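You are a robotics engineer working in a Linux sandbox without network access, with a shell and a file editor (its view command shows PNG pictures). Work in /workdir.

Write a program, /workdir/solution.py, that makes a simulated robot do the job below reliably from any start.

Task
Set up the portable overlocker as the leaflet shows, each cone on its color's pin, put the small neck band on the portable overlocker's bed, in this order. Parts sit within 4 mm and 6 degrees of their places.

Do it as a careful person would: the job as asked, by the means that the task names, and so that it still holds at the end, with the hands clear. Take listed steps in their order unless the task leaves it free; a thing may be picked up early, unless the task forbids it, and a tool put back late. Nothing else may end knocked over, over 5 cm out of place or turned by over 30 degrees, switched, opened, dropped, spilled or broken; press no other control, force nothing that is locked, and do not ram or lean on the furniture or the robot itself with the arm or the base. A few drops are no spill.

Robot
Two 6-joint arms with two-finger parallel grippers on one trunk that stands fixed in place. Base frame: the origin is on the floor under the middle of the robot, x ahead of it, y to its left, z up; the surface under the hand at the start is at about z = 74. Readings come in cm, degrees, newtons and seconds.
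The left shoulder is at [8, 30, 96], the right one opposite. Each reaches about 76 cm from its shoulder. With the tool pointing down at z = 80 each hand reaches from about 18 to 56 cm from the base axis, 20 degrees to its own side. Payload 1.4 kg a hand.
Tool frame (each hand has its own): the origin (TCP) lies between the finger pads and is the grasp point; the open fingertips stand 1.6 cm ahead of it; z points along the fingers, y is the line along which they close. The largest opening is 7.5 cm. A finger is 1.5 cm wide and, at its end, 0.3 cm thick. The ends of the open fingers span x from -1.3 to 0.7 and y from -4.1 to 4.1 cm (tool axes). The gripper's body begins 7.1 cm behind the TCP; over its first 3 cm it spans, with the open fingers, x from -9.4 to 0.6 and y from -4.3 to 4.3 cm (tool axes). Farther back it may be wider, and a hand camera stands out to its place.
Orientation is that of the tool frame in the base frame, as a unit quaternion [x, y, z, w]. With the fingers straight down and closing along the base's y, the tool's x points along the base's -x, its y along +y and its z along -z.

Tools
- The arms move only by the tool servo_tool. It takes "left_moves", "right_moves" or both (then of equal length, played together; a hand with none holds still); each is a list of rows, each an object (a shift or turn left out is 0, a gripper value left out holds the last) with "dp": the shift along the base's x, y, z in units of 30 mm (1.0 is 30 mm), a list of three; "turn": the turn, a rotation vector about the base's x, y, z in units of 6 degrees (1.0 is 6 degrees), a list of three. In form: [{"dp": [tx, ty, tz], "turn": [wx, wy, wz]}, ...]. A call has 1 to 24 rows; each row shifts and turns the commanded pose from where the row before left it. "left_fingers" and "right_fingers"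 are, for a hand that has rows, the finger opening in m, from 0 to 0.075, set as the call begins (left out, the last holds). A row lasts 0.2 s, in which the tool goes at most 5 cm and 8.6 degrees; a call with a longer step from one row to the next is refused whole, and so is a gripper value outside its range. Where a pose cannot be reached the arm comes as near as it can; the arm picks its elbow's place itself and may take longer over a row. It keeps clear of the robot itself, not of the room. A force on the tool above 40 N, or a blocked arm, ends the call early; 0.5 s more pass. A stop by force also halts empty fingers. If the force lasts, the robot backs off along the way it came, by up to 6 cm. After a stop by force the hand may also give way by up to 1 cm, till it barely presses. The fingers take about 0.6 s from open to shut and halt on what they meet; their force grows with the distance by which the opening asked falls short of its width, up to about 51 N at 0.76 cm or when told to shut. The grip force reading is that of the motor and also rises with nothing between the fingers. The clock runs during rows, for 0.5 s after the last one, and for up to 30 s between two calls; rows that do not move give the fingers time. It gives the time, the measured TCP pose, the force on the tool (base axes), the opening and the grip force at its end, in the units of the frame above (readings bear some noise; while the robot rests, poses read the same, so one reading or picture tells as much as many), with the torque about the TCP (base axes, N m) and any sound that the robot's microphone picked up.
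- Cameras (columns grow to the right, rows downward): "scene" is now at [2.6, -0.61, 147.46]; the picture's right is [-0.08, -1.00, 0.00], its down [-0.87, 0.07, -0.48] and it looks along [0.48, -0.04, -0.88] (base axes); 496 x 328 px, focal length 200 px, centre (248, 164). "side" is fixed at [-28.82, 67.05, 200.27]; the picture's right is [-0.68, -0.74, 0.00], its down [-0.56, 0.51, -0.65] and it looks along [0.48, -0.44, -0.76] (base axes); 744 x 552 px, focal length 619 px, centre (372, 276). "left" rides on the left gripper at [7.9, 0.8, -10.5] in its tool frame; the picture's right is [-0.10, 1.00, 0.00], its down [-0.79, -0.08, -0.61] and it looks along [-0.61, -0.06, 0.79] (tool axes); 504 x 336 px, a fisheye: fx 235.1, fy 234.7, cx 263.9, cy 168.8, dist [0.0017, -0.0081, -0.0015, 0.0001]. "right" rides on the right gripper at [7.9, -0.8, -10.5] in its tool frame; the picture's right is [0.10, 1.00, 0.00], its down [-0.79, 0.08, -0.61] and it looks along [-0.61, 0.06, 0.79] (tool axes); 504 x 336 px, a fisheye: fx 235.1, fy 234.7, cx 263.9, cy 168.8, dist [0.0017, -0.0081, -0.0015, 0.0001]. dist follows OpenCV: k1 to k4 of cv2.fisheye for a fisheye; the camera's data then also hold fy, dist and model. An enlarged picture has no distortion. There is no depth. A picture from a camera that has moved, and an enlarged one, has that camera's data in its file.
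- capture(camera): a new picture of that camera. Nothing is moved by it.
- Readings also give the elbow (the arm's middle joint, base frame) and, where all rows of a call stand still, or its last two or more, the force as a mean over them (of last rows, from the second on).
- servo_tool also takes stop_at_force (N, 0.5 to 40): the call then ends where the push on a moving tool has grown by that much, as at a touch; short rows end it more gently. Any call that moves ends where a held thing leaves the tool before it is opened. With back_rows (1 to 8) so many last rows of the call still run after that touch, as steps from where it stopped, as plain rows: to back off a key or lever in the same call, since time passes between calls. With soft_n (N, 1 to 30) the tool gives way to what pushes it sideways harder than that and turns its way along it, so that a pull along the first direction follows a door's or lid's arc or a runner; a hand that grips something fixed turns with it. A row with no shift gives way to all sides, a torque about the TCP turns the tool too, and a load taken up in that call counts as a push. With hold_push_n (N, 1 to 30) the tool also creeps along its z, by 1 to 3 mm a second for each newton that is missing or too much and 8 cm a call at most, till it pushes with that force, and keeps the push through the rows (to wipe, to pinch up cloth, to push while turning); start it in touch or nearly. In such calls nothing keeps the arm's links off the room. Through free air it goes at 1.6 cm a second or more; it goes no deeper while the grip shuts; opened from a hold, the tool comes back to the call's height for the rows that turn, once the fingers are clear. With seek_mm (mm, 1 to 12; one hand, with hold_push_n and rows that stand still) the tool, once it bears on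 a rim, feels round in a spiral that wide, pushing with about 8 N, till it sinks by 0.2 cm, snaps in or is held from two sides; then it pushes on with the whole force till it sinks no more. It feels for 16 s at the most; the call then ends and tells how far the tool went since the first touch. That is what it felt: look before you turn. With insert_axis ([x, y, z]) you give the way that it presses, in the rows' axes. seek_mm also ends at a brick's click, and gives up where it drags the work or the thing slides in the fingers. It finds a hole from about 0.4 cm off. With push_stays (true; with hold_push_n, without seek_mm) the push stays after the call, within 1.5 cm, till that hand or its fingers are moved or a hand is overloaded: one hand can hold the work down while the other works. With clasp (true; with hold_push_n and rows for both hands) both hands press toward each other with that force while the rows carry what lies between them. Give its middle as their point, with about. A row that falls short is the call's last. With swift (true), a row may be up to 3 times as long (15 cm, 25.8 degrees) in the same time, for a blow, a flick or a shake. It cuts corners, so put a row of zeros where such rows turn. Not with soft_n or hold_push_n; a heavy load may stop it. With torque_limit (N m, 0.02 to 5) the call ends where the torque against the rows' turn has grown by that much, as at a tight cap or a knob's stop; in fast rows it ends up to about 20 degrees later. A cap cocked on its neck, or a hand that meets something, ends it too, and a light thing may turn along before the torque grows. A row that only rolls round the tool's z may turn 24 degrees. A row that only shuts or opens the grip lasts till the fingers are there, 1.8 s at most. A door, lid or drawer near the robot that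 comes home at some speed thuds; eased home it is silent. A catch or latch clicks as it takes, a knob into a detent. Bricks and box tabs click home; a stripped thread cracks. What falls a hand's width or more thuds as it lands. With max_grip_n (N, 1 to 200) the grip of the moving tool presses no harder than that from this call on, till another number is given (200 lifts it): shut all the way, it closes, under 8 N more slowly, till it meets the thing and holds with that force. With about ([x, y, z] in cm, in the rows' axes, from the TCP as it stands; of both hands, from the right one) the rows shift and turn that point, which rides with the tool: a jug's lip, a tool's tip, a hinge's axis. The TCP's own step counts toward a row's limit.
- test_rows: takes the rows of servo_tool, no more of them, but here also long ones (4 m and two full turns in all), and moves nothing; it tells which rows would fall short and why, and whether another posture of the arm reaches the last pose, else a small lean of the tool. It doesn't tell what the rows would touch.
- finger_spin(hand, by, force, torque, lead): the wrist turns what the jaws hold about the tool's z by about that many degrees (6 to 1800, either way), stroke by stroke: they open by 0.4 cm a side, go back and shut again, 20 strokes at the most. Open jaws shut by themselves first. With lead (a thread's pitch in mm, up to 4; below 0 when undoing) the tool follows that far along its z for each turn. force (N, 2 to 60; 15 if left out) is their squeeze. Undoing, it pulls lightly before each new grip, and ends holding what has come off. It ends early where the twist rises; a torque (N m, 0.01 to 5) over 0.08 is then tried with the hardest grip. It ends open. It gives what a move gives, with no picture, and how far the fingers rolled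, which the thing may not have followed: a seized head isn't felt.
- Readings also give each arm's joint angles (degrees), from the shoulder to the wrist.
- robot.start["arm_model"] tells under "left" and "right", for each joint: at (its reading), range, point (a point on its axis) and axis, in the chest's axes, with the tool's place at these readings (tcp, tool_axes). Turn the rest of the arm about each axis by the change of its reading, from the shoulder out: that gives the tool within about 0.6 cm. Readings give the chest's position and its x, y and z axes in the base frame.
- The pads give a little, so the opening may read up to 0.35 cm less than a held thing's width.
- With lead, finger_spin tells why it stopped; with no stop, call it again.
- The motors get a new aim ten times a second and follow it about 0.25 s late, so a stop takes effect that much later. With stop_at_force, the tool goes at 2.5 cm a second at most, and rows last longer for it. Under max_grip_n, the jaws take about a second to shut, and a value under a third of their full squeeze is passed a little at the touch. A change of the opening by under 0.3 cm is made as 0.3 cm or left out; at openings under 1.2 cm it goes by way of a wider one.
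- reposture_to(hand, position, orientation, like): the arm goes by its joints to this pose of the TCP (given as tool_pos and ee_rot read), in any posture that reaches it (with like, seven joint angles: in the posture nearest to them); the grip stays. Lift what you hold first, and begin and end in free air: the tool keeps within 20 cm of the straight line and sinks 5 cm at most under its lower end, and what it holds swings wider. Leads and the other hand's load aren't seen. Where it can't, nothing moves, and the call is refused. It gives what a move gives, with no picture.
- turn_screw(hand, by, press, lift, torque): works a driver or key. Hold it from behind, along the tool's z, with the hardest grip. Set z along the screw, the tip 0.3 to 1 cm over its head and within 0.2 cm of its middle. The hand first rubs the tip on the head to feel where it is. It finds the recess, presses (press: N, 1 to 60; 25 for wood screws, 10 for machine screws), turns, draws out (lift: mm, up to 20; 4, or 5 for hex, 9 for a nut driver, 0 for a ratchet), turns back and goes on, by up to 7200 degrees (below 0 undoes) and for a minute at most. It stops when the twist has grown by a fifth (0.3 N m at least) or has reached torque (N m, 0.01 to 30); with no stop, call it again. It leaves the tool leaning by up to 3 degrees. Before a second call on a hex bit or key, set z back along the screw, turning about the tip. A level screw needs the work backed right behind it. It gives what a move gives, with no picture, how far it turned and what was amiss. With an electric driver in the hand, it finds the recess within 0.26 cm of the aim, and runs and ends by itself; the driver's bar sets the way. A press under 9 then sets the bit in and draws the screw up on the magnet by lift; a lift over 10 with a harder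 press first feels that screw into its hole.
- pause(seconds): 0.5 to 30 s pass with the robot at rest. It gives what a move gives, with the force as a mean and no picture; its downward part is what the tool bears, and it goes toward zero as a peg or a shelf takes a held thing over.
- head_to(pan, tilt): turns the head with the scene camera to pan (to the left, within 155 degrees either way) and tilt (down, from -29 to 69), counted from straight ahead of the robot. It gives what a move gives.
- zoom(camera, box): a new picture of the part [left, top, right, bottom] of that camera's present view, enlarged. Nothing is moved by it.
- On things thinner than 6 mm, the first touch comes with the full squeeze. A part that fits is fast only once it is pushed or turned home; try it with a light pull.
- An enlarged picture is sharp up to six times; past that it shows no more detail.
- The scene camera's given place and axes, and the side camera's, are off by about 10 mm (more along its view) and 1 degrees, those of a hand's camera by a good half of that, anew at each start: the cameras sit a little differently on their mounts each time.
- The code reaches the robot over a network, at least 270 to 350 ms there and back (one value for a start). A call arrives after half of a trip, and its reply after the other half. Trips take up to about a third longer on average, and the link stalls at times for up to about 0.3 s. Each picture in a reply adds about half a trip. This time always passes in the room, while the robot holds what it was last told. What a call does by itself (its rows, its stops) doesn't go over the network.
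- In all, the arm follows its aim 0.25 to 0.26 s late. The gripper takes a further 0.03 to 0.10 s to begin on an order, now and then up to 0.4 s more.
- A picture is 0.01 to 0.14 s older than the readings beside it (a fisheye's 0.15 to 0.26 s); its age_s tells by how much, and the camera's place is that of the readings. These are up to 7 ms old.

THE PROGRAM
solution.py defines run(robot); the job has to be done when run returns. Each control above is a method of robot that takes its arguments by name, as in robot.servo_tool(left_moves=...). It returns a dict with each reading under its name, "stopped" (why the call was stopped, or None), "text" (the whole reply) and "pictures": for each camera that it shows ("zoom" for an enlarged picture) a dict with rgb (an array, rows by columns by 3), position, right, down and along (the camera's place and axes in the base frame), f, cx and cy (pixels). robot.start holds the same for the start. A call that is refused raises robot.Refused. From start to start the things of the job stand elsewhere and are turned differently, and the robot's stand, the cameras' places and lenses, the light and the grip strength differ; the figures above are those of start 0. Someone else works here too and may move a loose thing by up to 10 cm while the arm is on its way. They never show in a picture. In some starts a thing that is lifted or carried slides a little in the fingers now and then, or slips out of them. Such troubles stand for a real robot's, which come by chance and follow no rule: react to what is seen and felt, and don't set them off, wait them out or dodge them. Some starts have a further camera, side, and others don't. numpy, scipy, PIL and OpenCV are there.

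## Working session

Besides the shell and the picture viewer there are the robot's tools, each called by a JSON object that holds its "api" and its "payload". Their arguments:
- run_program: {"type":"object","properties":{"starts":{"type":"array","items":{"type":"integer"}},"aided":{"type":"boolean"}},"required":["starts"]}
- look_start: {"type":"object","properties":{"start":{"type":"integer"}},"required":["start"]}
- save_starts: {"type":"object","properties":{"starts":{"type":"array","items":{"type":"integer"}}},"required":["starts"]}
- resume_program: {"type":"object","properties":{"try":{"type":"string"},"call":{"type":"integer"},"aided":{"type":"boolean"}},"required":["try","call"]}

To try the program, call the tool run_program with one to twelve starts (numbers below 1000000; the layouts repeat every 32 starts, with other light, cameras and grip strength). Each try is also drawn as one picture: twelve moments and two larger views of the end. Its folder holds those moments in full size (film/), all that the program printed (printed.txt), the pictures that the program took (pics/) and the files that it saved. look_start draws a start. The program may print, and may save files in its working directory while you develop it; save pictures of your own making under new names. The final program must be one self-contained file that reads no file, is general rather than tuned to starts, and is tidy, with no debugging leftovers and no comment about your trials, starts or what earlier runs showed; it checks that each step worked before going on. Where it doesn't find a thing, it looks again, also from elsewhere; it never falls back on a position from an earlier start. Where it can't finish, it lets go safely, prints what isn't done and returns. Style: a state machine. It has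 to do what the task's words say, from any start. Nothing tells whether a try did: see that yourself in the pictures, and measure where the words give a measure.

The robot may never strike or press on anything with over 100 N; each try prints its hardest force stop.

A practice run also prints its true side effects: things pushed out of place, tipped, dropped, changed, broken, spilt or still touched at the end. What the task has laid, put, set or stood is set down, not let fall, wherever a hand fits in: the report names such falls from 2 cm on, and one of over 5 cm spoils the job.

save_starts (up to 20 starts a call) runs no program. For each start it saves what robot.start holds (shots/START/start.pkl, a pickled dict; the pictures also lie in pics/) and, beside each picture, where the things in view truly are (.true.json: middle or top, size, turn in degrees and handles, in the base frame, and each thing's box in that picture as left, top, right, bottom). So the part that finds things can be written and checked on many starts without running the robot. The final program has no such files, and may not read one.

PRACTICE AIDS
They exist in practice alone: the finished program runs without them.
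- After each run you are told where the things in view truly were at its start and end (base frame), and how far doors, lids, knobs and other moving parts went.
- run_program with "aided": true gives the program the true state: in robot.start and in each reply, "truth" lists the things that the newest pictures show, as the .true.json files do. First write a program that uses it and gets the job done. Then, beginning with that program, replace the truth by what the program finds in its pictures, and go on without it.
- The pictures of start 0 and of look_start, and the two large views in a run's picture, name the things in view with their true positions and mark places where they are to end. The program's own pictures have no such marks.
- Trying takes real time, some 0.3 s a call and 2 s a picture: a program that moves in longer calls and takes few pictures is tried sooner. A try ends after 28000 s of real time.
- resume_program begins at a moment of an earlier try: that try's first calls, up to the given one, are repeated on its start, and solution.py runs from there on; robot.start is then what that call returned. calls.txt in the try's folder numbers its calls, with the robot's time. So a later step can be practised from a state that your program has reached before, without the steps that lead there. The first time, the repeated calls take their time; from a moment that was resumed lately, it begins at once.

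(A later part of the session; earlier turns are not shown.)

```bash
cd /workdir && cat src/e_arm.py src/f_parts.py
```

```text
# --------------------------------------------------------------------------- the arms' build

# Joints: azimuth, shoulder, elbow, wrist pitch, wrist yaw, roll.
JOINT_LOW = np.array([-125, -85, 14, -88, -84, -118.0])
JOINT_HIGH = np.array([125, 112, 170, 88, 84, 118.0])
UPPER_ARM, FOREARM, FOREARM_OFFSET, WRIST_LINK = 26.4, 24.5, 6.0, 7.43
WRIST_TO_TCP = np.array([4.4, 0, 16.6])
POINTING_DOWN = np.diag([-1.0, 1, -1])
MAX_OPENING, FINGER_TIP = 7.5, 1.6


def about(axis, angles):
    """Rotation matrices about a coordinate axis (0, 1 or 2), one for each angle."""
    angles = np.radians(np.asarray(angles, float))
    a, b = (axis + 1) % 3, (axis + 2) % 3
    result = np.zeros(angles.shape + (3, 3))
    result[..., axis, axis] = 1
    result[..., a, a] = result[..., b, b] = np.cos(angles)
    result[..., b, a], result[..., a, b] = np.sin(angles), -np.sin(angles)
    return result


def aimed(yaw, tilt):
    """The tool's axes when its fingers lean from straight down by tilt, toward the heading yaw."""
    return about(2, yaw) @ about(1, -tilt) @ POINTING_DOWN


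def arm_base(side):
    return np.array([6.0, 30.0 * side, 96.0])


class Posture:
    """Where the links of an arm are, for each row of joint angles."""

    def __init__(self, side, joints):
        self.side, self.joints = side, np.atleast_2d(joints)
        azimuth, shoulder, elbow, pitch, yaw, roll = self.joints.T
        plane = about(2, azimuth)
        self.outward, self.hinge = plane[:, :, 0], plane[:, :, 1]
        self.shoulder = arm_base(side) + 2 * self.outward
        self.elbow = self.shoulder + UPPER_ARM * self.leaning(shoulder)
        self.forearm = self.elbow + FOREARM_OFFSET * self.leaning(shoulder + elbow - 90)
        self.pitch = self.forearm + FOREARM * self.leaning(shoulder + elbow)
        self.wrist = self.pitch + WRIST_LINK * self.leaning(shoulder + elbow + pitch)
        pitched = plane @ about(1, shoulder + elbow + pitch - 180) @ POINTING_DOWN
        self.yaw_axis = pitched[:, :, 0]
        self.R = pitched @ about(0, yaw) @ about(2, roll)
        self.p = self.wrist + self.R @ WRIST_TO_TCP

    def leaning(self, angles):
        return np.sin(np.radians(angles))[:, None] * self.outward + np.cos(np.radians(angles))[:, None] * Z

    def turning(self, axes, centres):
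        """The tool's twist per degree about these axes."""
        axes = np.broadcast_to(axes, self.p.shape)
        return np.c_[np.radians(np.cross(axes, self.p - centres)), axes]

    def error_modes(self):
        """Twists by which the true tool may differ from its reading, each at its usual size."""
        base, zero = arm_base(self.side), np.zeros_like(self.p)
        azimuth = np.radians(self.joints[:, :1])
        swivel, nod = self.turning(Z, base), self.turning(self.hinge, self.pitch)
        overhang = ((self.p - self.pitch) * self.outward).sum(1, keepdims=True) / 15
        modes = [0.3 * swivel, 0.15 * swivel * np.sin(azimuth), 0.15 * swivel * np.cos(azimuth),
                 0.35 * self.turning(self.hinge, self.shoulder), 0.4 * self.turning(self.hinge, self.elbow),
                 2.1 * nod, 0.35 * nod * overhang,
                 1.4 * self.turning(self.yaw_axis, self.wrist), 2.3 * self.turning(self.R[:, :, 2], self.wrist),
                 0.15 * np.c_[zero, self.hinge * self.joints[:, 1:2] / 45]]
        for k, axis in enumerate(np.eye(3)):
            modes += [0.25 * np.c_[self.R[:, :, k], zero], 0.35 * np.c_[zero, self.R[:, :, k]],
                      0.9 * np.c_[zero + axis, zero], 0.5 * self.turning(axis, base), 0.35 * np.c_[zero, zero + axis]]
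        modes += [size * np.tile(row, (len(zero), 1)) for size, row in zip(LOCAL_ERROR, np.eye(6))]
        return np.stack(modes, -1)

    def link_balls(self):
        """Centres of the balls that stand for the links; LINK_RADII has their sizes."""
        motor = -4.5 * self.yaw_axis
        return np.stack([a + share * (b - a) for a, b, shares in (
            (self.shoulder, self.elbow, (0.3, 0.53, 0.76, 1)), (self.forearm, self.pitch, (0, 0.2, 0.4, 0.6, 0.8, 1)),
            (self.pitch, self.wrist, (0.5, 1)), (self.pitch + motor, self.wrist + motor, (0.5, 1))) for share in shares], 1)


LINK_RADII = np.array([4.5, 4.5, 5.5, 6, 6, 4.5, 4, 4, 4, 5, 5, 4.2, 3.8, 3.8])
LOCAL_ERROR = np.array([0.1, 0.1, 0.1, 0.16, 0.16, 0.16])  # the last six modes, which hold only near one posture


def joints_for(side, p, R):
    """Joint angles for each tool pose, and by how many degrees they keep within their ranges."""
    p, R = np.reshape(p, (-1, 3)), np.reshape(R, (-1, 3, 3))
    wrist = p - R @ WRIST_TO_TCP - arm_base(side)
    azimuth, radius = np.degrees(np.arctan2(wrist[:, 1], wrist[:, 0])), np.hypot(wrist[:, 0], wrist[:, 1])
    local = about(2, -azimuth) @ R
    lean = (np.degrees(np.arctan2(local[:, 0, 2], local[:, 2, 2])) + 60) % 360 - 60
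    rest = POINTING_DOWN @ about(1, 180 - lean) @ local
    yaw = np.degrees(np.arctan2(-rest[:, 1, 2], rest[:, 2, 2]))
    roll = np.degrees(np.arctan2(-rest[:, 0, 1], rest[:, 0, 0]))
    out, up = radius - 2 - WRIST_LINK * np.sin(np.radians(lean)), wrist[:, 2] - WRIST_LINK * np.cos(np.radians(lean))
    lower = np.hypot(FOREARM, FOREARM_OFFSET)
    cosine = (out ** 2 + up ** 2 - UPPER_ARM ** 2 - lower ** 2) / (2 * UPPER_ARM * lower)
    bend = np.arccos(np.clip(cosine, -1, 1))
    shoulder = np.degrees(np.arctan2(out, up) - np.arctan2(lower * np.sin(bend), UPPER_ARM + lower * np.cos(bend)))
    elbow = np.degrees(bend + np.arctan2(FOREARM_OFFSET, FOREARM))
    joints = np.c_[azimuth, shoulder, elbow, lean - shoulder - elbow, yaw, roll]
    room = np.minimum(joints - JOINT_LOW, JOINT_HIGH - joints)
    room[:, 2] = np.minimum(room[:, 2], 400 * (1 - cosine) - 6)
    return joints, np.minimum(room.min(1), 2 * (radius - 10))


def finger_section(z):
    """A finger's thickness and the x of its slanted edge, at this z of the tool frame."""
    levels = [-7, -5.8, -4.5, -1.3, FINGER_TIP]
    return np.interp(z, levels, [2.8, 2.7, 2.15, 0.81, 0.29]), np.interp(z, levels, [-8.8, -8.4, -6.3, -3.1, -0.45])


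@lru_cache(maxsize=None)
def hand_balls(side, opening):
    """Rows of x, y, z and radius of the balls that stand for the gripper and its camera."""
    balls = []
    for z in (1.43, 0.9, 0.2, -0.6, -1.5, -2.5, -3.6, -4.8, -6.2):
        thickness, edge = finger_section(z)
        radius = thickness / 2
        count = int(np.ceil((0.6 - edge - thickness) / max(0.55, 0.9 * thickness))) + 1
        balls += [(x, sign * (opening / 2 + radius), z, radius)
                  for x in np.linspace(edge + radius, 0.6 - radius, count) for sign in (1, -1)]
    balls += [(finger_section(z)[1] + 0.3, sign * (opening / 2 + 0.3), z, 0.3)
              for z in np.arange(-7, -0.5, 0.7) for sign in (1, -1)]
    balls += [(x, y, -8.5, 1.7) for x in (-8, -5.6, -3.2, -0.8) for y in (-3, -1, 1, 3)]
    balls += [(x, y, -7.7, 0.8) for x in (-8.8, 0) for y in (-3.7, -1.9, 0, 1.9, 3.7)]
    balls += [(-4.4, 0, -11.6, 3.6), (-4.4, 0, -14.2, 3.6), (-8.2, 0, -11.3, 2.4), (8.5, 0.8 * side, -11.3, 2.3)]
    balls += [(x, 0.09 * x * side, -9.5 - 0.2 * x, 1.0) for x in (0.5, 2, 3.5, 5)]
    return np.array(balls)


@lru_cache(maxsize=None)
def hand_shapes(opening):
    """The gripper, as it hides things from a camera."""
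    hulls = [[(x, y, z) for x in (-9.4, 0.6) for y in (-4.5, 4.5) for z in (-6.3, -10)],
             [(x, y, z) for x in (-9.5, -1.2) for y in (-3.2, 3.2) for z in (-9, -17)]]
    for sign in (1, -1):
        for levels in ((FINGER_TIP, -1.3), (-1.3, -4.5), (-4.5, -5.8), (-5.8, -8.5)):
            hulls.append([(x, sign * (opening / 2 + y), z) for z in levels for thickness, edge in [finger_section(z)]
                          for x in (edge, 0.6) for y in (0, thickness)])
    return [Hull(corners, 0.15) for corners in hulls]


def finger_edges(opening):
    """The fingers' outline as their own camera sees it."""
    shapes = []
    for sign in (1, -1):
        def line(corners, outward, weight=1.0):
            return Wire([(x, sign * (opening / 2 + y), z) for x, y, z in corners], outward, 'dark', weight)
        shapes += [line([(0.6, 0.3, 1.45), (0.6, 0.81, -1.3), (0.6, 2.15, -4.5)], sign * Y),
                   line([(-0.76, 0, 1.2), (-1.88, 0.02, 0), (-3.3, 0.12, -1.5), (-4.63, 0.2, -3)], -sign * Y),
                   line([(0.6, 0.1, FINGER_TIP), (0.6, 0.2, FINGER_TIP)], Z, 4.0)]
    return shapes


# --------------------------------------------------------------------------- how each thing is taken

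SHUT = 0.12  # fingers closer than this hold nothing


class Grasp:
    """A tool pose in a part's frame; the fingers meet it at width and come with gap to spare on each side.

    Its cost counts always, its sway only when the part is seated with it.
    """

    def __init__(self, spot, R, width, cost, gap=1.0, finger_point=(-0.1, 0, 1.1), sway=0.0):
        self.pose = Pose(spot - R @ finger_point, R)
        self.width, self.cost, self.sway = width, cost, sway
        self.opening = min(width + 2 * gap, MAX_OPENING)

    def holds(self, opening):
        return max(self.width - 0.8, SHUT) < opening < self.width + 0.8

    def at(self, pose):
        """The same grasp as it truly came about."""
        other = copy(self)
        other.pose = pose
        return other


class Kind:
    """What all parts of one sort have in common.

    It is known by the shape that shows most of its colour; falls are the turns by which it may lie otherwise than upright.
    A part with a stand cannot stand upright without it.
    """

    def __init__(self, shapes, turns, grasps, lift, squeeze, showy=0, falls=(), stand=None, soft=False):
        self.body, self.grasps, self.lift, self.squeeze = Body(shapes), grasps, lift, squeeze
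        self.round, self.stand, self.soft = turns > 2, stand, soft
        self.symmetries = about(2, np.arange(turns) * 360 / turns)
        low, high = self.body.bounds()
        self.middle, self.skin = (low + high) / 2, skin_points(self.body)
        self.showy, self.colour = shapes[showy], shapes[showy].colour
        self.rests = [Pose(-min(self.skin @ R[2]) * Z, R) for R in map(spin, [0 * Z, *falls])]

    def turnings(self, rest, step):
        """The distinct orientations of a rest, in steps about the vertical."""
        period = 360 if 1 < rest.tilt < 179 else step if self.round else 180
        return about(2, np.arange(0, period, step)) @ rest.R


def skin_points(body):
    """Points spread over the body's edges and sides."""
    eyes = 500 * np.array([X, Y, X + Y, X - Y, Z + 0.01 * X])
    points = np.vstack([s.outline(eye)[:, :3] for s in body.shapes if s.weight for eye in eyes])
    chosen, room = [], np.full(len(points), np.inf)
    while room.max() > 1.1:
        chosen.append(points[room.argmax()])
        room = np.minimum(room, np.linalg.norm(points - chosen[-1], axis=1))
    return np.array(chosen)


def lean_cost(tilt, best):
    return ((tilt - best) / 60) ** 2


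def holder_kind():
    grasps = [Grasp(1.75 * Z, aimed(0, tilt), 3.3, lean_cost(tilt, 15), 0.9) for tilt in range(-90, 91, 10)]
    return Kind(holder_shapes(), 36, grasps, 3.0, 15, 1, [110.6 * X, 180 * X])


def cone_kind(colour):
    grasps = [Grasp(height * Z, aimed(0, tilt), width, lean_cost(tilt, 25) + cost, 0.9)
              for height, width, cost in ((7.6, 4.5, 0), (5.2, 4.95, 0.5)) for tilt in range(-80, 91, 10)]
    return Kind(cone_shapes(colour), 36, grasps, 3.0, 20, falls=[95.5 * X])


def extension_kind():
    grasps = [Grasp((x, 0, 6.2), aimed(0, tilt), 5.5, lean_cost(tilt, 10) + abs(x) / 2, 0.9,
                    (0.6 if tilt >= 0 else -0.45, 0, FINGER_TIP))
              for x in (0, -2) for tilt in range(-40, 51, 10)]
    return Kind(extension_shapes(), 2, grasps, 3.0, 45)


def catcher_kind():
    grasps = [Grasp((x, y, 2.8), aimed(0, tilt), 0.25, lean_cost(tilt, 15) + abs(x) / 6, 0.7)
              for x in (0, -1.5, -3) for y in (-2.12, 2.12) for tilt in range(-40, 61, 10)]
    grasps += [Grasp((x, y, 2.9), aimed(90, tilt), 0.25, lean_cost(tilt, 15) + 0.8 + abs(y) / 2, 0.7)
               for x in (-5.37, 5.37) for y in (0, -0.5) for tilt in range(-40, 51, 5)]
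    return Kind(catcher_shapes(), 2, grasps, 3.0, 30)


def tree_kind():
    grasps = [Grasp((x, 0, 27.9), aimed(0, tilt), 1.4, lean_cost(tilt, 30) + abs(x) / 3, 1.1, (-0.3, 0, 0.8), 4.0)
              for x in (0, -2.6) for tilt in range(-40, 81, 10)]
    grasps += [Grasp(height * Z, aimed(yaw, tilt), width, lean_cost(tilt, 70) + cost, 1.0, (-0.4, 0, depth))
               for height, width, depth, cost in ((15.0, 1.45, 0.3, 0), (11.0, 0.9, 0.7, 0.5))
               for yaw in range(0, 180, 10) for tilt in (55, 62, 69, 76, 83, 90)]
    return Kind(tree_shapes(), 2, grasps, 5.5, 45, 5, stand=block_shapes())


def band_kind():
    grasps = [Grasp(0.5 * Z, aimed(0, tilt), 0.7, lean_cost(tilt, 0), 3.4, (0.6 if tilt >= 0 else -0.45, 0, FINGER_TIP))
              for tilt in range(-30, 41, 10)]
    return Kind(band_shapes(), 2, grasps, 6.0, 45, soft=True)
```

```bash
cd /workdir && cat src/g_plan.py src/h_survey.py
```

```text
# --------------------------------------------------------------------------- planning

FAR = 3.0  # clearance beyond this counts for nothing


class Reach:
    """One arm's geometry: its true tool pose is its reading plus error modes whose sizes are learnt on the way."""

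    def __init__(self, side):
        self.side = side
        count = Posture(side, np.zeros(6)).error_modes().shape[-1]
        self.errors, self.doubt = np.zeros(count), np.eye(count)

    def true_poses(self, posture):
        twists = posture.error_modes() @ self.errors
        return posture.p + twists[:, :3], spins(twists[:, 3:]) @ posture.R

    def joints_to(self, p, R):
        """The joint readings at which the tool truly has these poses, and their room to their limits."""
        joints, room = joints_for(self.side, p, R)
        for _ in range(2):
            twists = Posture(self.side, joints).error_modes() @ self.errors
            joints, room = joints_for(self.side, p - twists[:, :3], spins(-twists[:, 3:]) @ R)
        return joints, room

    def balls(self, joints, opening, load=None):
        """Centres and radii of the links, the hand and the points of its load, for each row of joints."""
        posture = Posture(self.side, joints)
        p, R = self.true_poses(posture)
        hand = hand_balls(self.side, round(opening, 1))
        if load is not None:
            hand = np.vstack([hand, np.c_[load, np.zeros(len(load))]])
        centres = p[:, None] + hand[:, :3] @ R.transpose(0, 2, 1)
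        return np.concatenate([posture.link_balls(), centres], 1), np.r_[LINK_RADII, hand[:, 3]]

    def body(self, joints, opening):
        """The arm as an obstacle to the other one."""
        centres, radii = self.balls(joints, opening)
        chosen = radii > 0.35
        return Body([Balls(centres[0, chosen], radii[chosen] + 1.0)])

    def clearance(self, joints, opening, obstacles, load=None, part=None):
        """The least gap to the obstacles and the arm's own foot; a part may lie closer, between the fingers."""
        centres, radii = self.balls(joints, opening, load)
        posture = Posture(self.side, joints)
        points, sizes = centres.reshape(-1, 3), np.tile(radii, len(centres))
        distances = sizes + FAR
        for body in obstacles:
            body.limit(points, distances)
        if part is not None:
            own = sizes + FAR
            part.limit(points, own)
            distances = np.minimum(distances, own + np.where(sizes < 0.7, 0.5, 0))
        gaps = (distances - sizes).reshape(len(centres), -1).min(1)
        foot = np.tile(arm_base(self.side), (len(centres), 1, 1))
        own = np.concatenate([foot, foot - 7 * Z, centres[:, :3]], 1)
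        hand = np.arange(len(radii)) >= len(LINK_RADII) - 4
        apart = np.linalg.norm(centres[:, hand, None] - own[:, None], axis=-1) - radii[hand, None] - 6.0
        radius = ((posture.wrist - arm_base(self.side)) * posture.outward).sum(1)
        return np.min([gaps, apart.min((1, 2)), radius - 9], axis=0)


class Site:
    """A tool pose at a part, with the way by which the open hand comes or leaves."""

    def __init__(self, tool, way, cost):
        self.tool, self.way, self.cost = tool, way, cost


APPROACH = 7.0


def best_site(reach, kind, grasp, pose, rise, obstacles):
    """The best way to have the grasp on a part at this pose, such that it can rise by so much in the hand."""
    frames = pose.R @ kind.symmetries
    p, R = pose.p + frames @ grasp.pose.p, frames @ grasp.pose.R
    if joints_for(reach.side, p, R)[1].max() < -8:
        return None
    joints, room = reach.joints_to(p, R)
    raised, raised_room = reach.joints_to(p + rise * Z, R)
    room = np.minimum(room, raised_room)
    keep = np.flatnonzero(room > 1)
    if not len(keep):
        return None
    part = kind.body.at(pose)
    gap = reach.clearance(joints[keep], grasp.opening, obstacles, part=part)
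    keep, gap = keep[gap > 0.1], gap[gap > 0.1]
    if not len(keep):
        return None
    p, R, joints, raised, room = p[keep], R[keep], joints[keep], raised[keep], room[keep]
    for share in (0.3, 0.65, 1.0):
        gap = np.minimum(gap, reach.clearance(joints + share * (raised - joints), grasp.width, obstacles) - 0.2 * share)
    best = None
    for way in (-R[:, :, 2], unit(Z - R[:, :, 2]), np.tile(Z, (len(p), 1))):
        away, away_room = reach.joints_to(p + APPROACH * way, R)
        least = gap
        for share in (0.15, 0.35, 0.65, 1.0):
            along = reach.joints_to(p + share * APPROACH * way, R)[0]
            least = np.minimum(least, reach.clearance(along, grasp.opening, obstacles, part=part) - 0.3 * share)
        slack = np.minimum(room, away_room)
        cost = (3 * ramp(least, 1.3, 0.1) ** 2 + 0.3 * ramp(least, FAR, 0) + 2 * ramp(slack, 14, 1) ** 2
                + 0.6 * (joints[:, 4] / 80) ** 2 + 0.3 * (joints[:, 5] / 110) ** 2)
        cost[(least < 0.1) | (slack < 1)] = np.inf
        k = cost.argmin()
        if cost[k] < (best.cost if best else np.inf):
            best = Site(Pose(p[k], R[k]), APPROACH * way[k], cost[k])
    return best


class Hold:
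    """An arm's grasp on a part at one site; without a site the part is in the hand already."""

    def __init__(self, arm, grasp, site, cost):
        self.arm, self.grasp, self.site, self.cost = arm, grasp, site, cost

    def body(self):
        """The arm as it stands at the site."""
        joints = self.arm.joints_to(self.site.tool.p[None], self.site.tool.R[None])[0]
        return self.arm.body(joints, self.grasp.opening)


class Leg:
    """What is done in one grasp: the part is taken by the pick and brought to the target, at the place.

    The target is its seat, a spot on the table, or a pose in the air where the taker takes it over.
    """

    def __init__(self, pick, target, place, cost, final=False, taker=None):
        self.arm, self.grasp, self.pick = pick.arm, pick.grasp, pick.site
        self.target, self.place, self.cost, self.final, self.taker = target, place, cost, final, taker


class Planner:
    """Plans how a part gets from where it is to its seat, over which it needs room to rise."""

    def __init__(self, arms, kind, start, goal, rise, obstacles, held=None):
        self.arms, self.kind, self.obstacles, self.held = arms, kind, obstacles, held
        self.start, self.goal, self.rise = start, goal, rise
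        self.options = [(arm, grasp) for grasp in sorted(kind.grasps, key=lambda g: g.cost) for arm in arms]
        self.pick, self.place = lru_cache(None)(self.pick), lru_cache(None)(self.place)

    def hold(self, arm, grasp, pose, rise, cost, others=()):
        site = best_site(arm, self.kind, grasp, pose, rise, [*self.obstacles, *others])
        return site and Hold(arm, grasp, site, cost + site.cost)

    def pick(self, arm, grasp):
        return self.held or self.hold(arm, grasp, self.start, self.kind.lift, grasp.cost)

    def place(self, arm, grasp):
        return self.hold(arm, grasp, self.goal, self.rise, grasp.sway)

    def direct(self):
        best = None
        for arm, grasp in [(self.held.arm, self.held.grasp)] if self.held else self.options:
            bound = best.cost if best else np.inf
            pick = grasp.cost + grasp.sway < bound and self.pick(arm, grasp)
            place = pick and pick.cost + grasp.sway < bound and self.place(arm, grasp)
            if place and pick.cost + place.cost < bound:
                best = Leg(pick, self.goal, place.site, pick.cost + place.cost, final=True)
        return best

    def few(self, find, extra):
        """The cheapest few holds of each arm at each width, with grasps that differ."""
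        chosen = []
        for hold in sorted(filter(None, (find(*option) for option in self.options)), key=lambda h: h.cost + extra(h)):
            own = [h.grasp.pose for h in chosen if h.arm is hold.arm and h.grasp.width == hold.grasp.width]
            if len(own) < 5 and all(norm(hold.grasp.pose.twist_to(pose) * [6, 6, 6, 1, 1, 1]) > 17 for pose in own):
                chosen.append(Hold(hold.arm, hold.grasp, hold.site, hold.cost + extra(hold)))
        return chosen

    def cheapest(self, holds, pose, rise, bound, others=()):
        """The best of these holds that also serves at the pose, and how it does, if cheaper than bound."""
        best = None
        for hold in holds:
            there = hold.cost < bound and self.hold(hold.arm, hold.grasp, pose, rise, hold.cost, others)
            if there and there.cost < bound:
                best, bound = (hold, there), there.cost
        return best or (None, None)

    def detour(self, stops, aloft, bound):
        """The first leg of the best plan with a change of grasp at one of the stops, if cheaper than bound."""
        picks = [self.held] if self.held else self.few(self.pick, lambda hold: 0)
        places = self.few(self.place, lambda hold: hold.grasp.cost)
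        best, rise = None, 0.0 if aloft else self.kind.lift
        for stop, taker in product(stops, self.arms):
            takes = [hold for hold in places if hold.arm is taker]
            gives = [hold for hold in picks if not (aloft and hold.arm is taker)]
            if not takes or not gives:
                continue
            pick, down = self.cheapest(gives, stop, rise, bound - takes[0].cost)
            up = down and self.cheapest(takes, stop, rise, bound - down.cost, [down.body()] if aloft else [])[1]
            if up and aloft:
                down = self.hold(pick.arm, pick.grasp, stop, rise, pick.cost, [up.body()])
            if up and down and down.cost + up.cost < bound:
                bound = down.cost + up.cost
                best = Leg(pick, stop, down.site, bound + DETOUR_COST, taker=up if aloft else None)
        return best

    def plan(self, table_stops, air_stops):
        best = self.direct()
        for stops, aloft in ((table_stops, False), (air_stops, True)):
            if not best or best.cost > 4.5 + 3 * (not best.final):
                best = self.detour(stops, aloft, best.cost - DETOUR_COST if best else np.inf) or best
        return best


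DETOUR_COST = 1.0
JOINT_TRAVEL = np.array([0.7, 0.7, 0.6, 0.4, 0.3, 0.2])  # roughly the hand's way in cm per degree
PATH_MARGIN = 2.0


def travel(a, b):
    return np.linalg.norm((a - b) * JOINT_TRAVEL, axis=-1)


class Course:
    """The search for joint waypoints from start to goal that keep clear of the obstacles."""

    def __init__(self, reach, start, goal, opening, obstacles, load):
        self.side, self.ends, self.margin = reach.side, np.array([start, goal]), PATH_MARGIN
        self.clearance = lambda joints: reach.clearance(joints, opening, obstacles, load)
        self.end_gaps = self.clearance(self.ends)

    def free_share(self, a, b):
        """How much of the way from a to b is clear; near the ends less room has to do."""
        count = int(travel(a, b)) + 1
        joints = a + np.outer(np.arange(1, count + 1) / count, b - a)
        needed = (self.end_gaps + 0.12 * travel(joints[:, None], self.ends)).min(1) - 0.15
        blocked = self.clearance(joints) < np.minimum(needed, self.margin)
        return blocked.argmax() / count if blocked.any() else 1.0

    def passable(self, a, b):
        return self.free_share(a, b) == 1

    def arches(self):
        """Ways that go up, across and down, the shortest first."""
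        ends, paths = Posture(self.side, self.ends), []
        for rise, back, level in product((4, 8, 13, 19, 26, 34), (0, 8), (0, 1)):
            heights = rise + level * (ends.p[:, 2].max() - ends.p[:, 2])
            shifts = np.outer(heights, Z) - back * ends.outward
            (low, low_room), (high, room) = (joints_for(self.side, ends.p + k * shifts, ends.R) for k in (0.4, 1))
            if min(*low_room, *room) > 3:
                paths.append(np.array([self.ends[0], low[0], high[0], high[1], low[1], self.ends[1]]))
        return sorted(paths, key=lambda path: travel(path[1:], path[:-1]).sum())

    def grown(self, generator, tries):
        """A way where two random trees from the ends meet, or None."""
        wide = np.array([35, 45, 45, 50, 35, 30])
        low, high = np.maximum(self.ends.min(0) - wide, JOINT_LOW + 4), np.minimum(self.ends.max(0) + wide, JOINT_HIGH - 4)
        low[2] = max(low[2], 32)
        trees = [[[end]] for end in self.ends]
        for turn in range(tries):
            target, joined = generator.uniform(low, high), []
            for tree in trees[::1 if turn % 2 else -1]:
                branch = tree[travel(np.array([path[-1] for path in tree]), target).argmin()]
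                share = self.free_share(branch[-1], target)
                target = branch[-1] + (1 if share == 1 else 0.7 * share) * (target - branch[-1])
                if travel(branch[-1], target) < 1 and share < 1:
                    break
                tree.append(branch + [target])
                joined.append(share == 1)
            if joined[1:] == [True]:
                return trees[0][-1] + trees[1][-1][-2::-1]
        return None

    def shortened(self, path, generator, tries):
        path = list(path)
        for _ in range(tries):
            if len(path) > 2:
                i, j = np.sort(generator.choice(len(path) - 1, 2, replace=False))
                a, b = (path[k] + np.clip(generator.uniform(-0.5, 1.5), 0, 1) * (path[k + 1] - path[k]) for k in (i, j))
                if self.passable(a, b):
                    path = path[:i + 1] + [a, b] + path[j + 1:]
                    path = path[:1] + [q for p, q in zip(path, path[1:]) if travel(p, q) > 1e-6]
        return path

    def find(self):
        for path in [self.ends, *self.arches()]:
            if all(self.passable(path[k], path[k + 1]) for k in np.argsort(-travel(path[1:], path[:-1]))):
                return list(path)
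        generator = np.random.default_rng(0)
        for self.margin in (PATH_MARGIN, PATH_MARGIN / 2):
            path = self.grown(generator, 700)
            if path is not None:
                return self.shortened(path, generator, 40)
        return None


# --------------------------------------------------------------------------- finding things in the scene camera's view

TABLE_TOP, BOARD = 74.0, 0.8


def peaks(share, radius, count):
    """Pixels at the middles of the thickest patches, a radius apart."""
    heap = cv2.GaussianBlur(share[::2, ::2].astype(np.float32), (0, 0), radius / 5)
    floor, found = max(0.3 * heap.max(), 0.02), []
    while len(found) < count and heap.max() > floor:
        spot = cv2.minMaxLoc(heap)[3]
        found.append(2 * np.array(spot))
        cv2.circle(heap, spot, radius // 2, 0, -1)
    return found


def patches(mask, least):
    """The pixels of each connected patch of at least this size, the largest first."""
    _, labels, stats, _ = cv2.connectedComponentsWithStats(mask.astype(np.uint8))
    areas = stats[1:, cv2.CC_STAT_AREA]
    return [np.argwhere(labels == k + 1)[:, ::-1] for k in np.argsort(-areas) if areas[k] >= least]


def grown(mask, radius):
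    return cv2.distanceTransform(1 - mask.astype(np.uint8), cv2.DIST_L2, 3) <= radius


def opened(mask, radius):
    """The part of the mask that is at least twice the radius wide."""
    return grown(~grown(~mask, radius), radius)


def closed(mask, radius):
    return ~opened(~mask, radius)


def table_in(picture):
    """The table top's ranges in x and y."""
    wood = opened((picture.colour('wood') > 0.5) & (picture.value > 0.3), 3)
    x, y, _ = picture.on_level(patches(wood, 0)[0], TABLE_TOP).T
    near, far = np.percentile(x[np.abs(y) < 30], [0.5, 99.7])
    return np.array([(near, far), np.percentile(y[np.abs(x - far + 8) < 6], [0.3, 99.7])])


def over_table(picture, table, height=0.0):
    """A mask of the pixels that show what lies over the table at this height."""
    rows, columns = picture.free.shape
    spots = picture.on_level(np.dstack(np.meshgrid(np.arange(1, columns, 3), np.arange(1, rows, 3))), TABLE_TOP + height)
    inside = ((spots[..., :2] > table[:, 0]) & (spots[..., :2] < table[:, 1])).all(2)
    return cv2.resize(inside.astype(np.uint8), (columns, rows), interpolation=cv2.INTER_NEAREST) > 0


def likely_poses(picture, body, guesses, span, turn, others):
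    """Scores and poses, the best first: each guess slid and turned until its colours fill its outline."""
    slides = np.linspace(-span, span, 11)
    twists = np.array([(x, y, 0, 0, 0, w) for x in slides for y in slides for w in {-turn, 0, turn}])
    results = []
    for guess in guesses:
        pivot = guess(np.mean(body.bounds(), 0))
        edges = Edges(picture, body.at(guess), others, pivot)
        if len(edges) > 10:
            width = np.clip(0.2 * span * np.median(np.linalg.norm(edges.motion_across[:, :2], axis=1)), 2, 7)
            scores = edges.contrast(twists, width) / (edges.weights[~edges.crease].sum() + 8)
            results.append((scores.max(), guess.moved(twists[scores.argmax()], pivot)))
    return sorted(results, key=lambda result: -result[0])


def find_machine(picture, machine):
    """The machine's fit, searched round the teal patches."""
    head = np.array([0.2, -19.5, 24])
    spots = picture.on_level(peaks(picture.colour('teal'), 60, 3), TABLE_TOP + head[2])
    guesses = [upright(spot, yaw) @ Pose(-head) for spot in spots for yaw in range(0, 360, 12)]
    fits = []
    for _, pose in likely_poses(picture, machine, guesses, 4.0, 4, [])[:4]:
        fits.append(fit_pose(machine.at(pose), [picture], spread(1.5, (1.2, 1.2, 3)), pivot=pose(MACHINE_MIDDLE)))
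    return max(fits, key=lambda fit: fit.quality, default=None)


def likeness(picture, kind, fit, others):
    """How well a fitted part agrees with the picture: by its edges, and by its colour within."""
    inside = picture.silhouette(Body([Hull(kind.showy.pieces[0])], fit.pose))
    pixels = np.argwhere(inside)[:, ::-1][::7]
    if len(pixels) < 5:
        return 0.0
    centre = fit.pose((kind.showy.low + kind.showy.high) / 2)
    points = picture.pose.p + picture.rays(pixels) * norm(centre - picture.pose.p)
    seen = ~np.any([body.hides(points, picture.pose.p) for body in [*others, *picture.blockers]], axis=0)
    fill = picture.colour(kind.colour)[pixels[seen, 1], pixels[seen, 0]].sum() / (seen.sum() + 0.1 * len(seen))
    return fit.quality * float(ramp(fill, 0.15, 0.6))


def resting_doubt(kind, pose, shift, turn, tilt):
    """The covariance of a part that lies on the table or a board."""
    doubt = spread((shift, shift, 0.4), (tilt, tilt, turn))
    flat = turned(np.diag([1, 1, 1, 1, 1, 0.01 if kind.round else 1]), pose.R)
    return flat @ doubt @ flat


def sight(picture, kind, pose, others, shift=0.5):
    """The likeness and pose of a part that is expected near this pose."""
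    tilt = 5 if kind.round else 1
    fit = fit_pose(kind.body.at(pose), [picture], resting_doubt(kind, pose, shift, 4, tilt), others, pose(kind.middle))
    return likeness(picture, kind, fit, others) * (1.0 if pose.tilt < 45 else 0.85 ** (len(kind.rests) - 1)), fit.pose


def sightings(picture, kind, table, open_area, others, count):
    """Likenesses and poses, the best first, of where parts of this kind may lie in the open area."""
    mark = (kind.showy.low + kind.showy.high) / 2
    sizes = np.sort(kind.showy.high - kind.showy.low)
    scale = picture.f[0] / (picture.pose.p[2] - TABLE_TOP - mark[2])
    share = picture.colour(kind.colour)
    share = share * (open_area & ~opened(closed(share * open_area > 0.3, 6), 0.65 * scale * norm(sizes[:2])))
    guesses = []
    for rest in kind.rests:
        height = BOARD / 2 + rest(mark)[2]
        for spot in peaks(share * over_table(picture, table, height), int(np.clip(4 * sizes[2], 24, 45)), 20):
            guesses += [Pose(picture.on_level(spot, TABLE_TOP + height) - R @ mark, R) for R in kind.turnings(rest, 15)]
    found = []
    for _, pose in likely_poses(picture, kind.body, guesses, np.clip(0.3 * sizes[2], 1.5, 3.5), 5, others):
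        near = [(score, other) for score, other in found if norm(pose(mark) - other(mark)) < 2]
        if not any(score > 0.75 or angle_between(pose.R[:, 2], other.R[:, 2]) < 60 for score, other in near):
            found.append(sight(picture, kind, pose, others))
        if len(found) >= 4 + 5 * count or sum(score > 0.75 for score, _ in found) >= count:
            break
    return sorted(found, key=lambda result: -result[0])


def heap_over(picture, pixels, slope):
    """A hull for an unknown thing that fills these pixels and rises from its near foot at this slope."""
    eye = picture.pose.p
    edge = cv2.convexHull(pixels)[:, 0]
    edge = np.vstack([a + np.outer(midpoints(int(norm(b - a)) + 1), b - a) for a, b in zip(edge, np.roll(edge, -1, 0))])
    feet = picture.on_level(edge, TABLE_TOP)
    bearing, radius = np.arctan2(*(feet - eye).T[1::-1]), np.hypot(*(feet - eye).T[:2])
    nearest = np.where(np.abs(bearing[:, None] - bearing) < 0.01, radius, np.inf).min(1)
    share = slope * (radius - nearest) / (eye[2] - TABLE_TOP + slope * radius)
    return Body([Hull(np.vstack([feet[::12] - Z, (feet + share[:, None] * (eye - feet))[::12]]))])


def clutter_in(picture, table, open_area):
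    """The pixels of each thing on the table that is neither wood nor a known part."""
    inner = table + [1.5, -1.5]
    backdrop = Body([Box(inner[0, 1] + np.array([-1, 0]), inner[1], (TABLE_TOP, TABLE_TOP + 32))])
    behind = picture.silhouette(backdrop) & (picture.value > 0.5)
    area, glare = open_area & (over_table(picture, inner) | behind), picture.rgb.max(2) >= CLIPPED
    odd = (picture.colour('wood') < 0.3) & ~glare & area
    odd |= closed(odd, 14) & glare & area
    within = over_table(picture, inner + [[6, 0], [0, 0]])
    return [pixels for pixels in patches(opened(closed(opened(odd, 1), 5), 7), 900) if within[tuple(pixels.T[::-1])].sum() > 300]


def bare_spots(picture, table, open_area):
    """Points of the table top, a centimetre apart, and how far each is from anything but bare table."""
    red, green, _ = cv2.split(cv2.GaussianBlur(picture.image, (0, 0), 2) + 1)
    wood = (picture.colour('wood', 2) > 0.5) & open_area
    bare = wood & (green / red > np.median((green / red)[wood & over_table(picture, table)]) - 0.055)
    x, y = np.meshgrid(np.arange(*table[0]), np.arange(*table[1]))
    points = np.dstack([x, y, 0 * x + TABLE_TOP])
    free = np.pad(Picture.sample(bare.astype(np.uint8), picture.project(points)), 1)
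    return points.reshape(-1, 3), cv2.distanceTransform(free, cv2.DIST_L2, 3)[1:-1, 1:-1].ravel()
```

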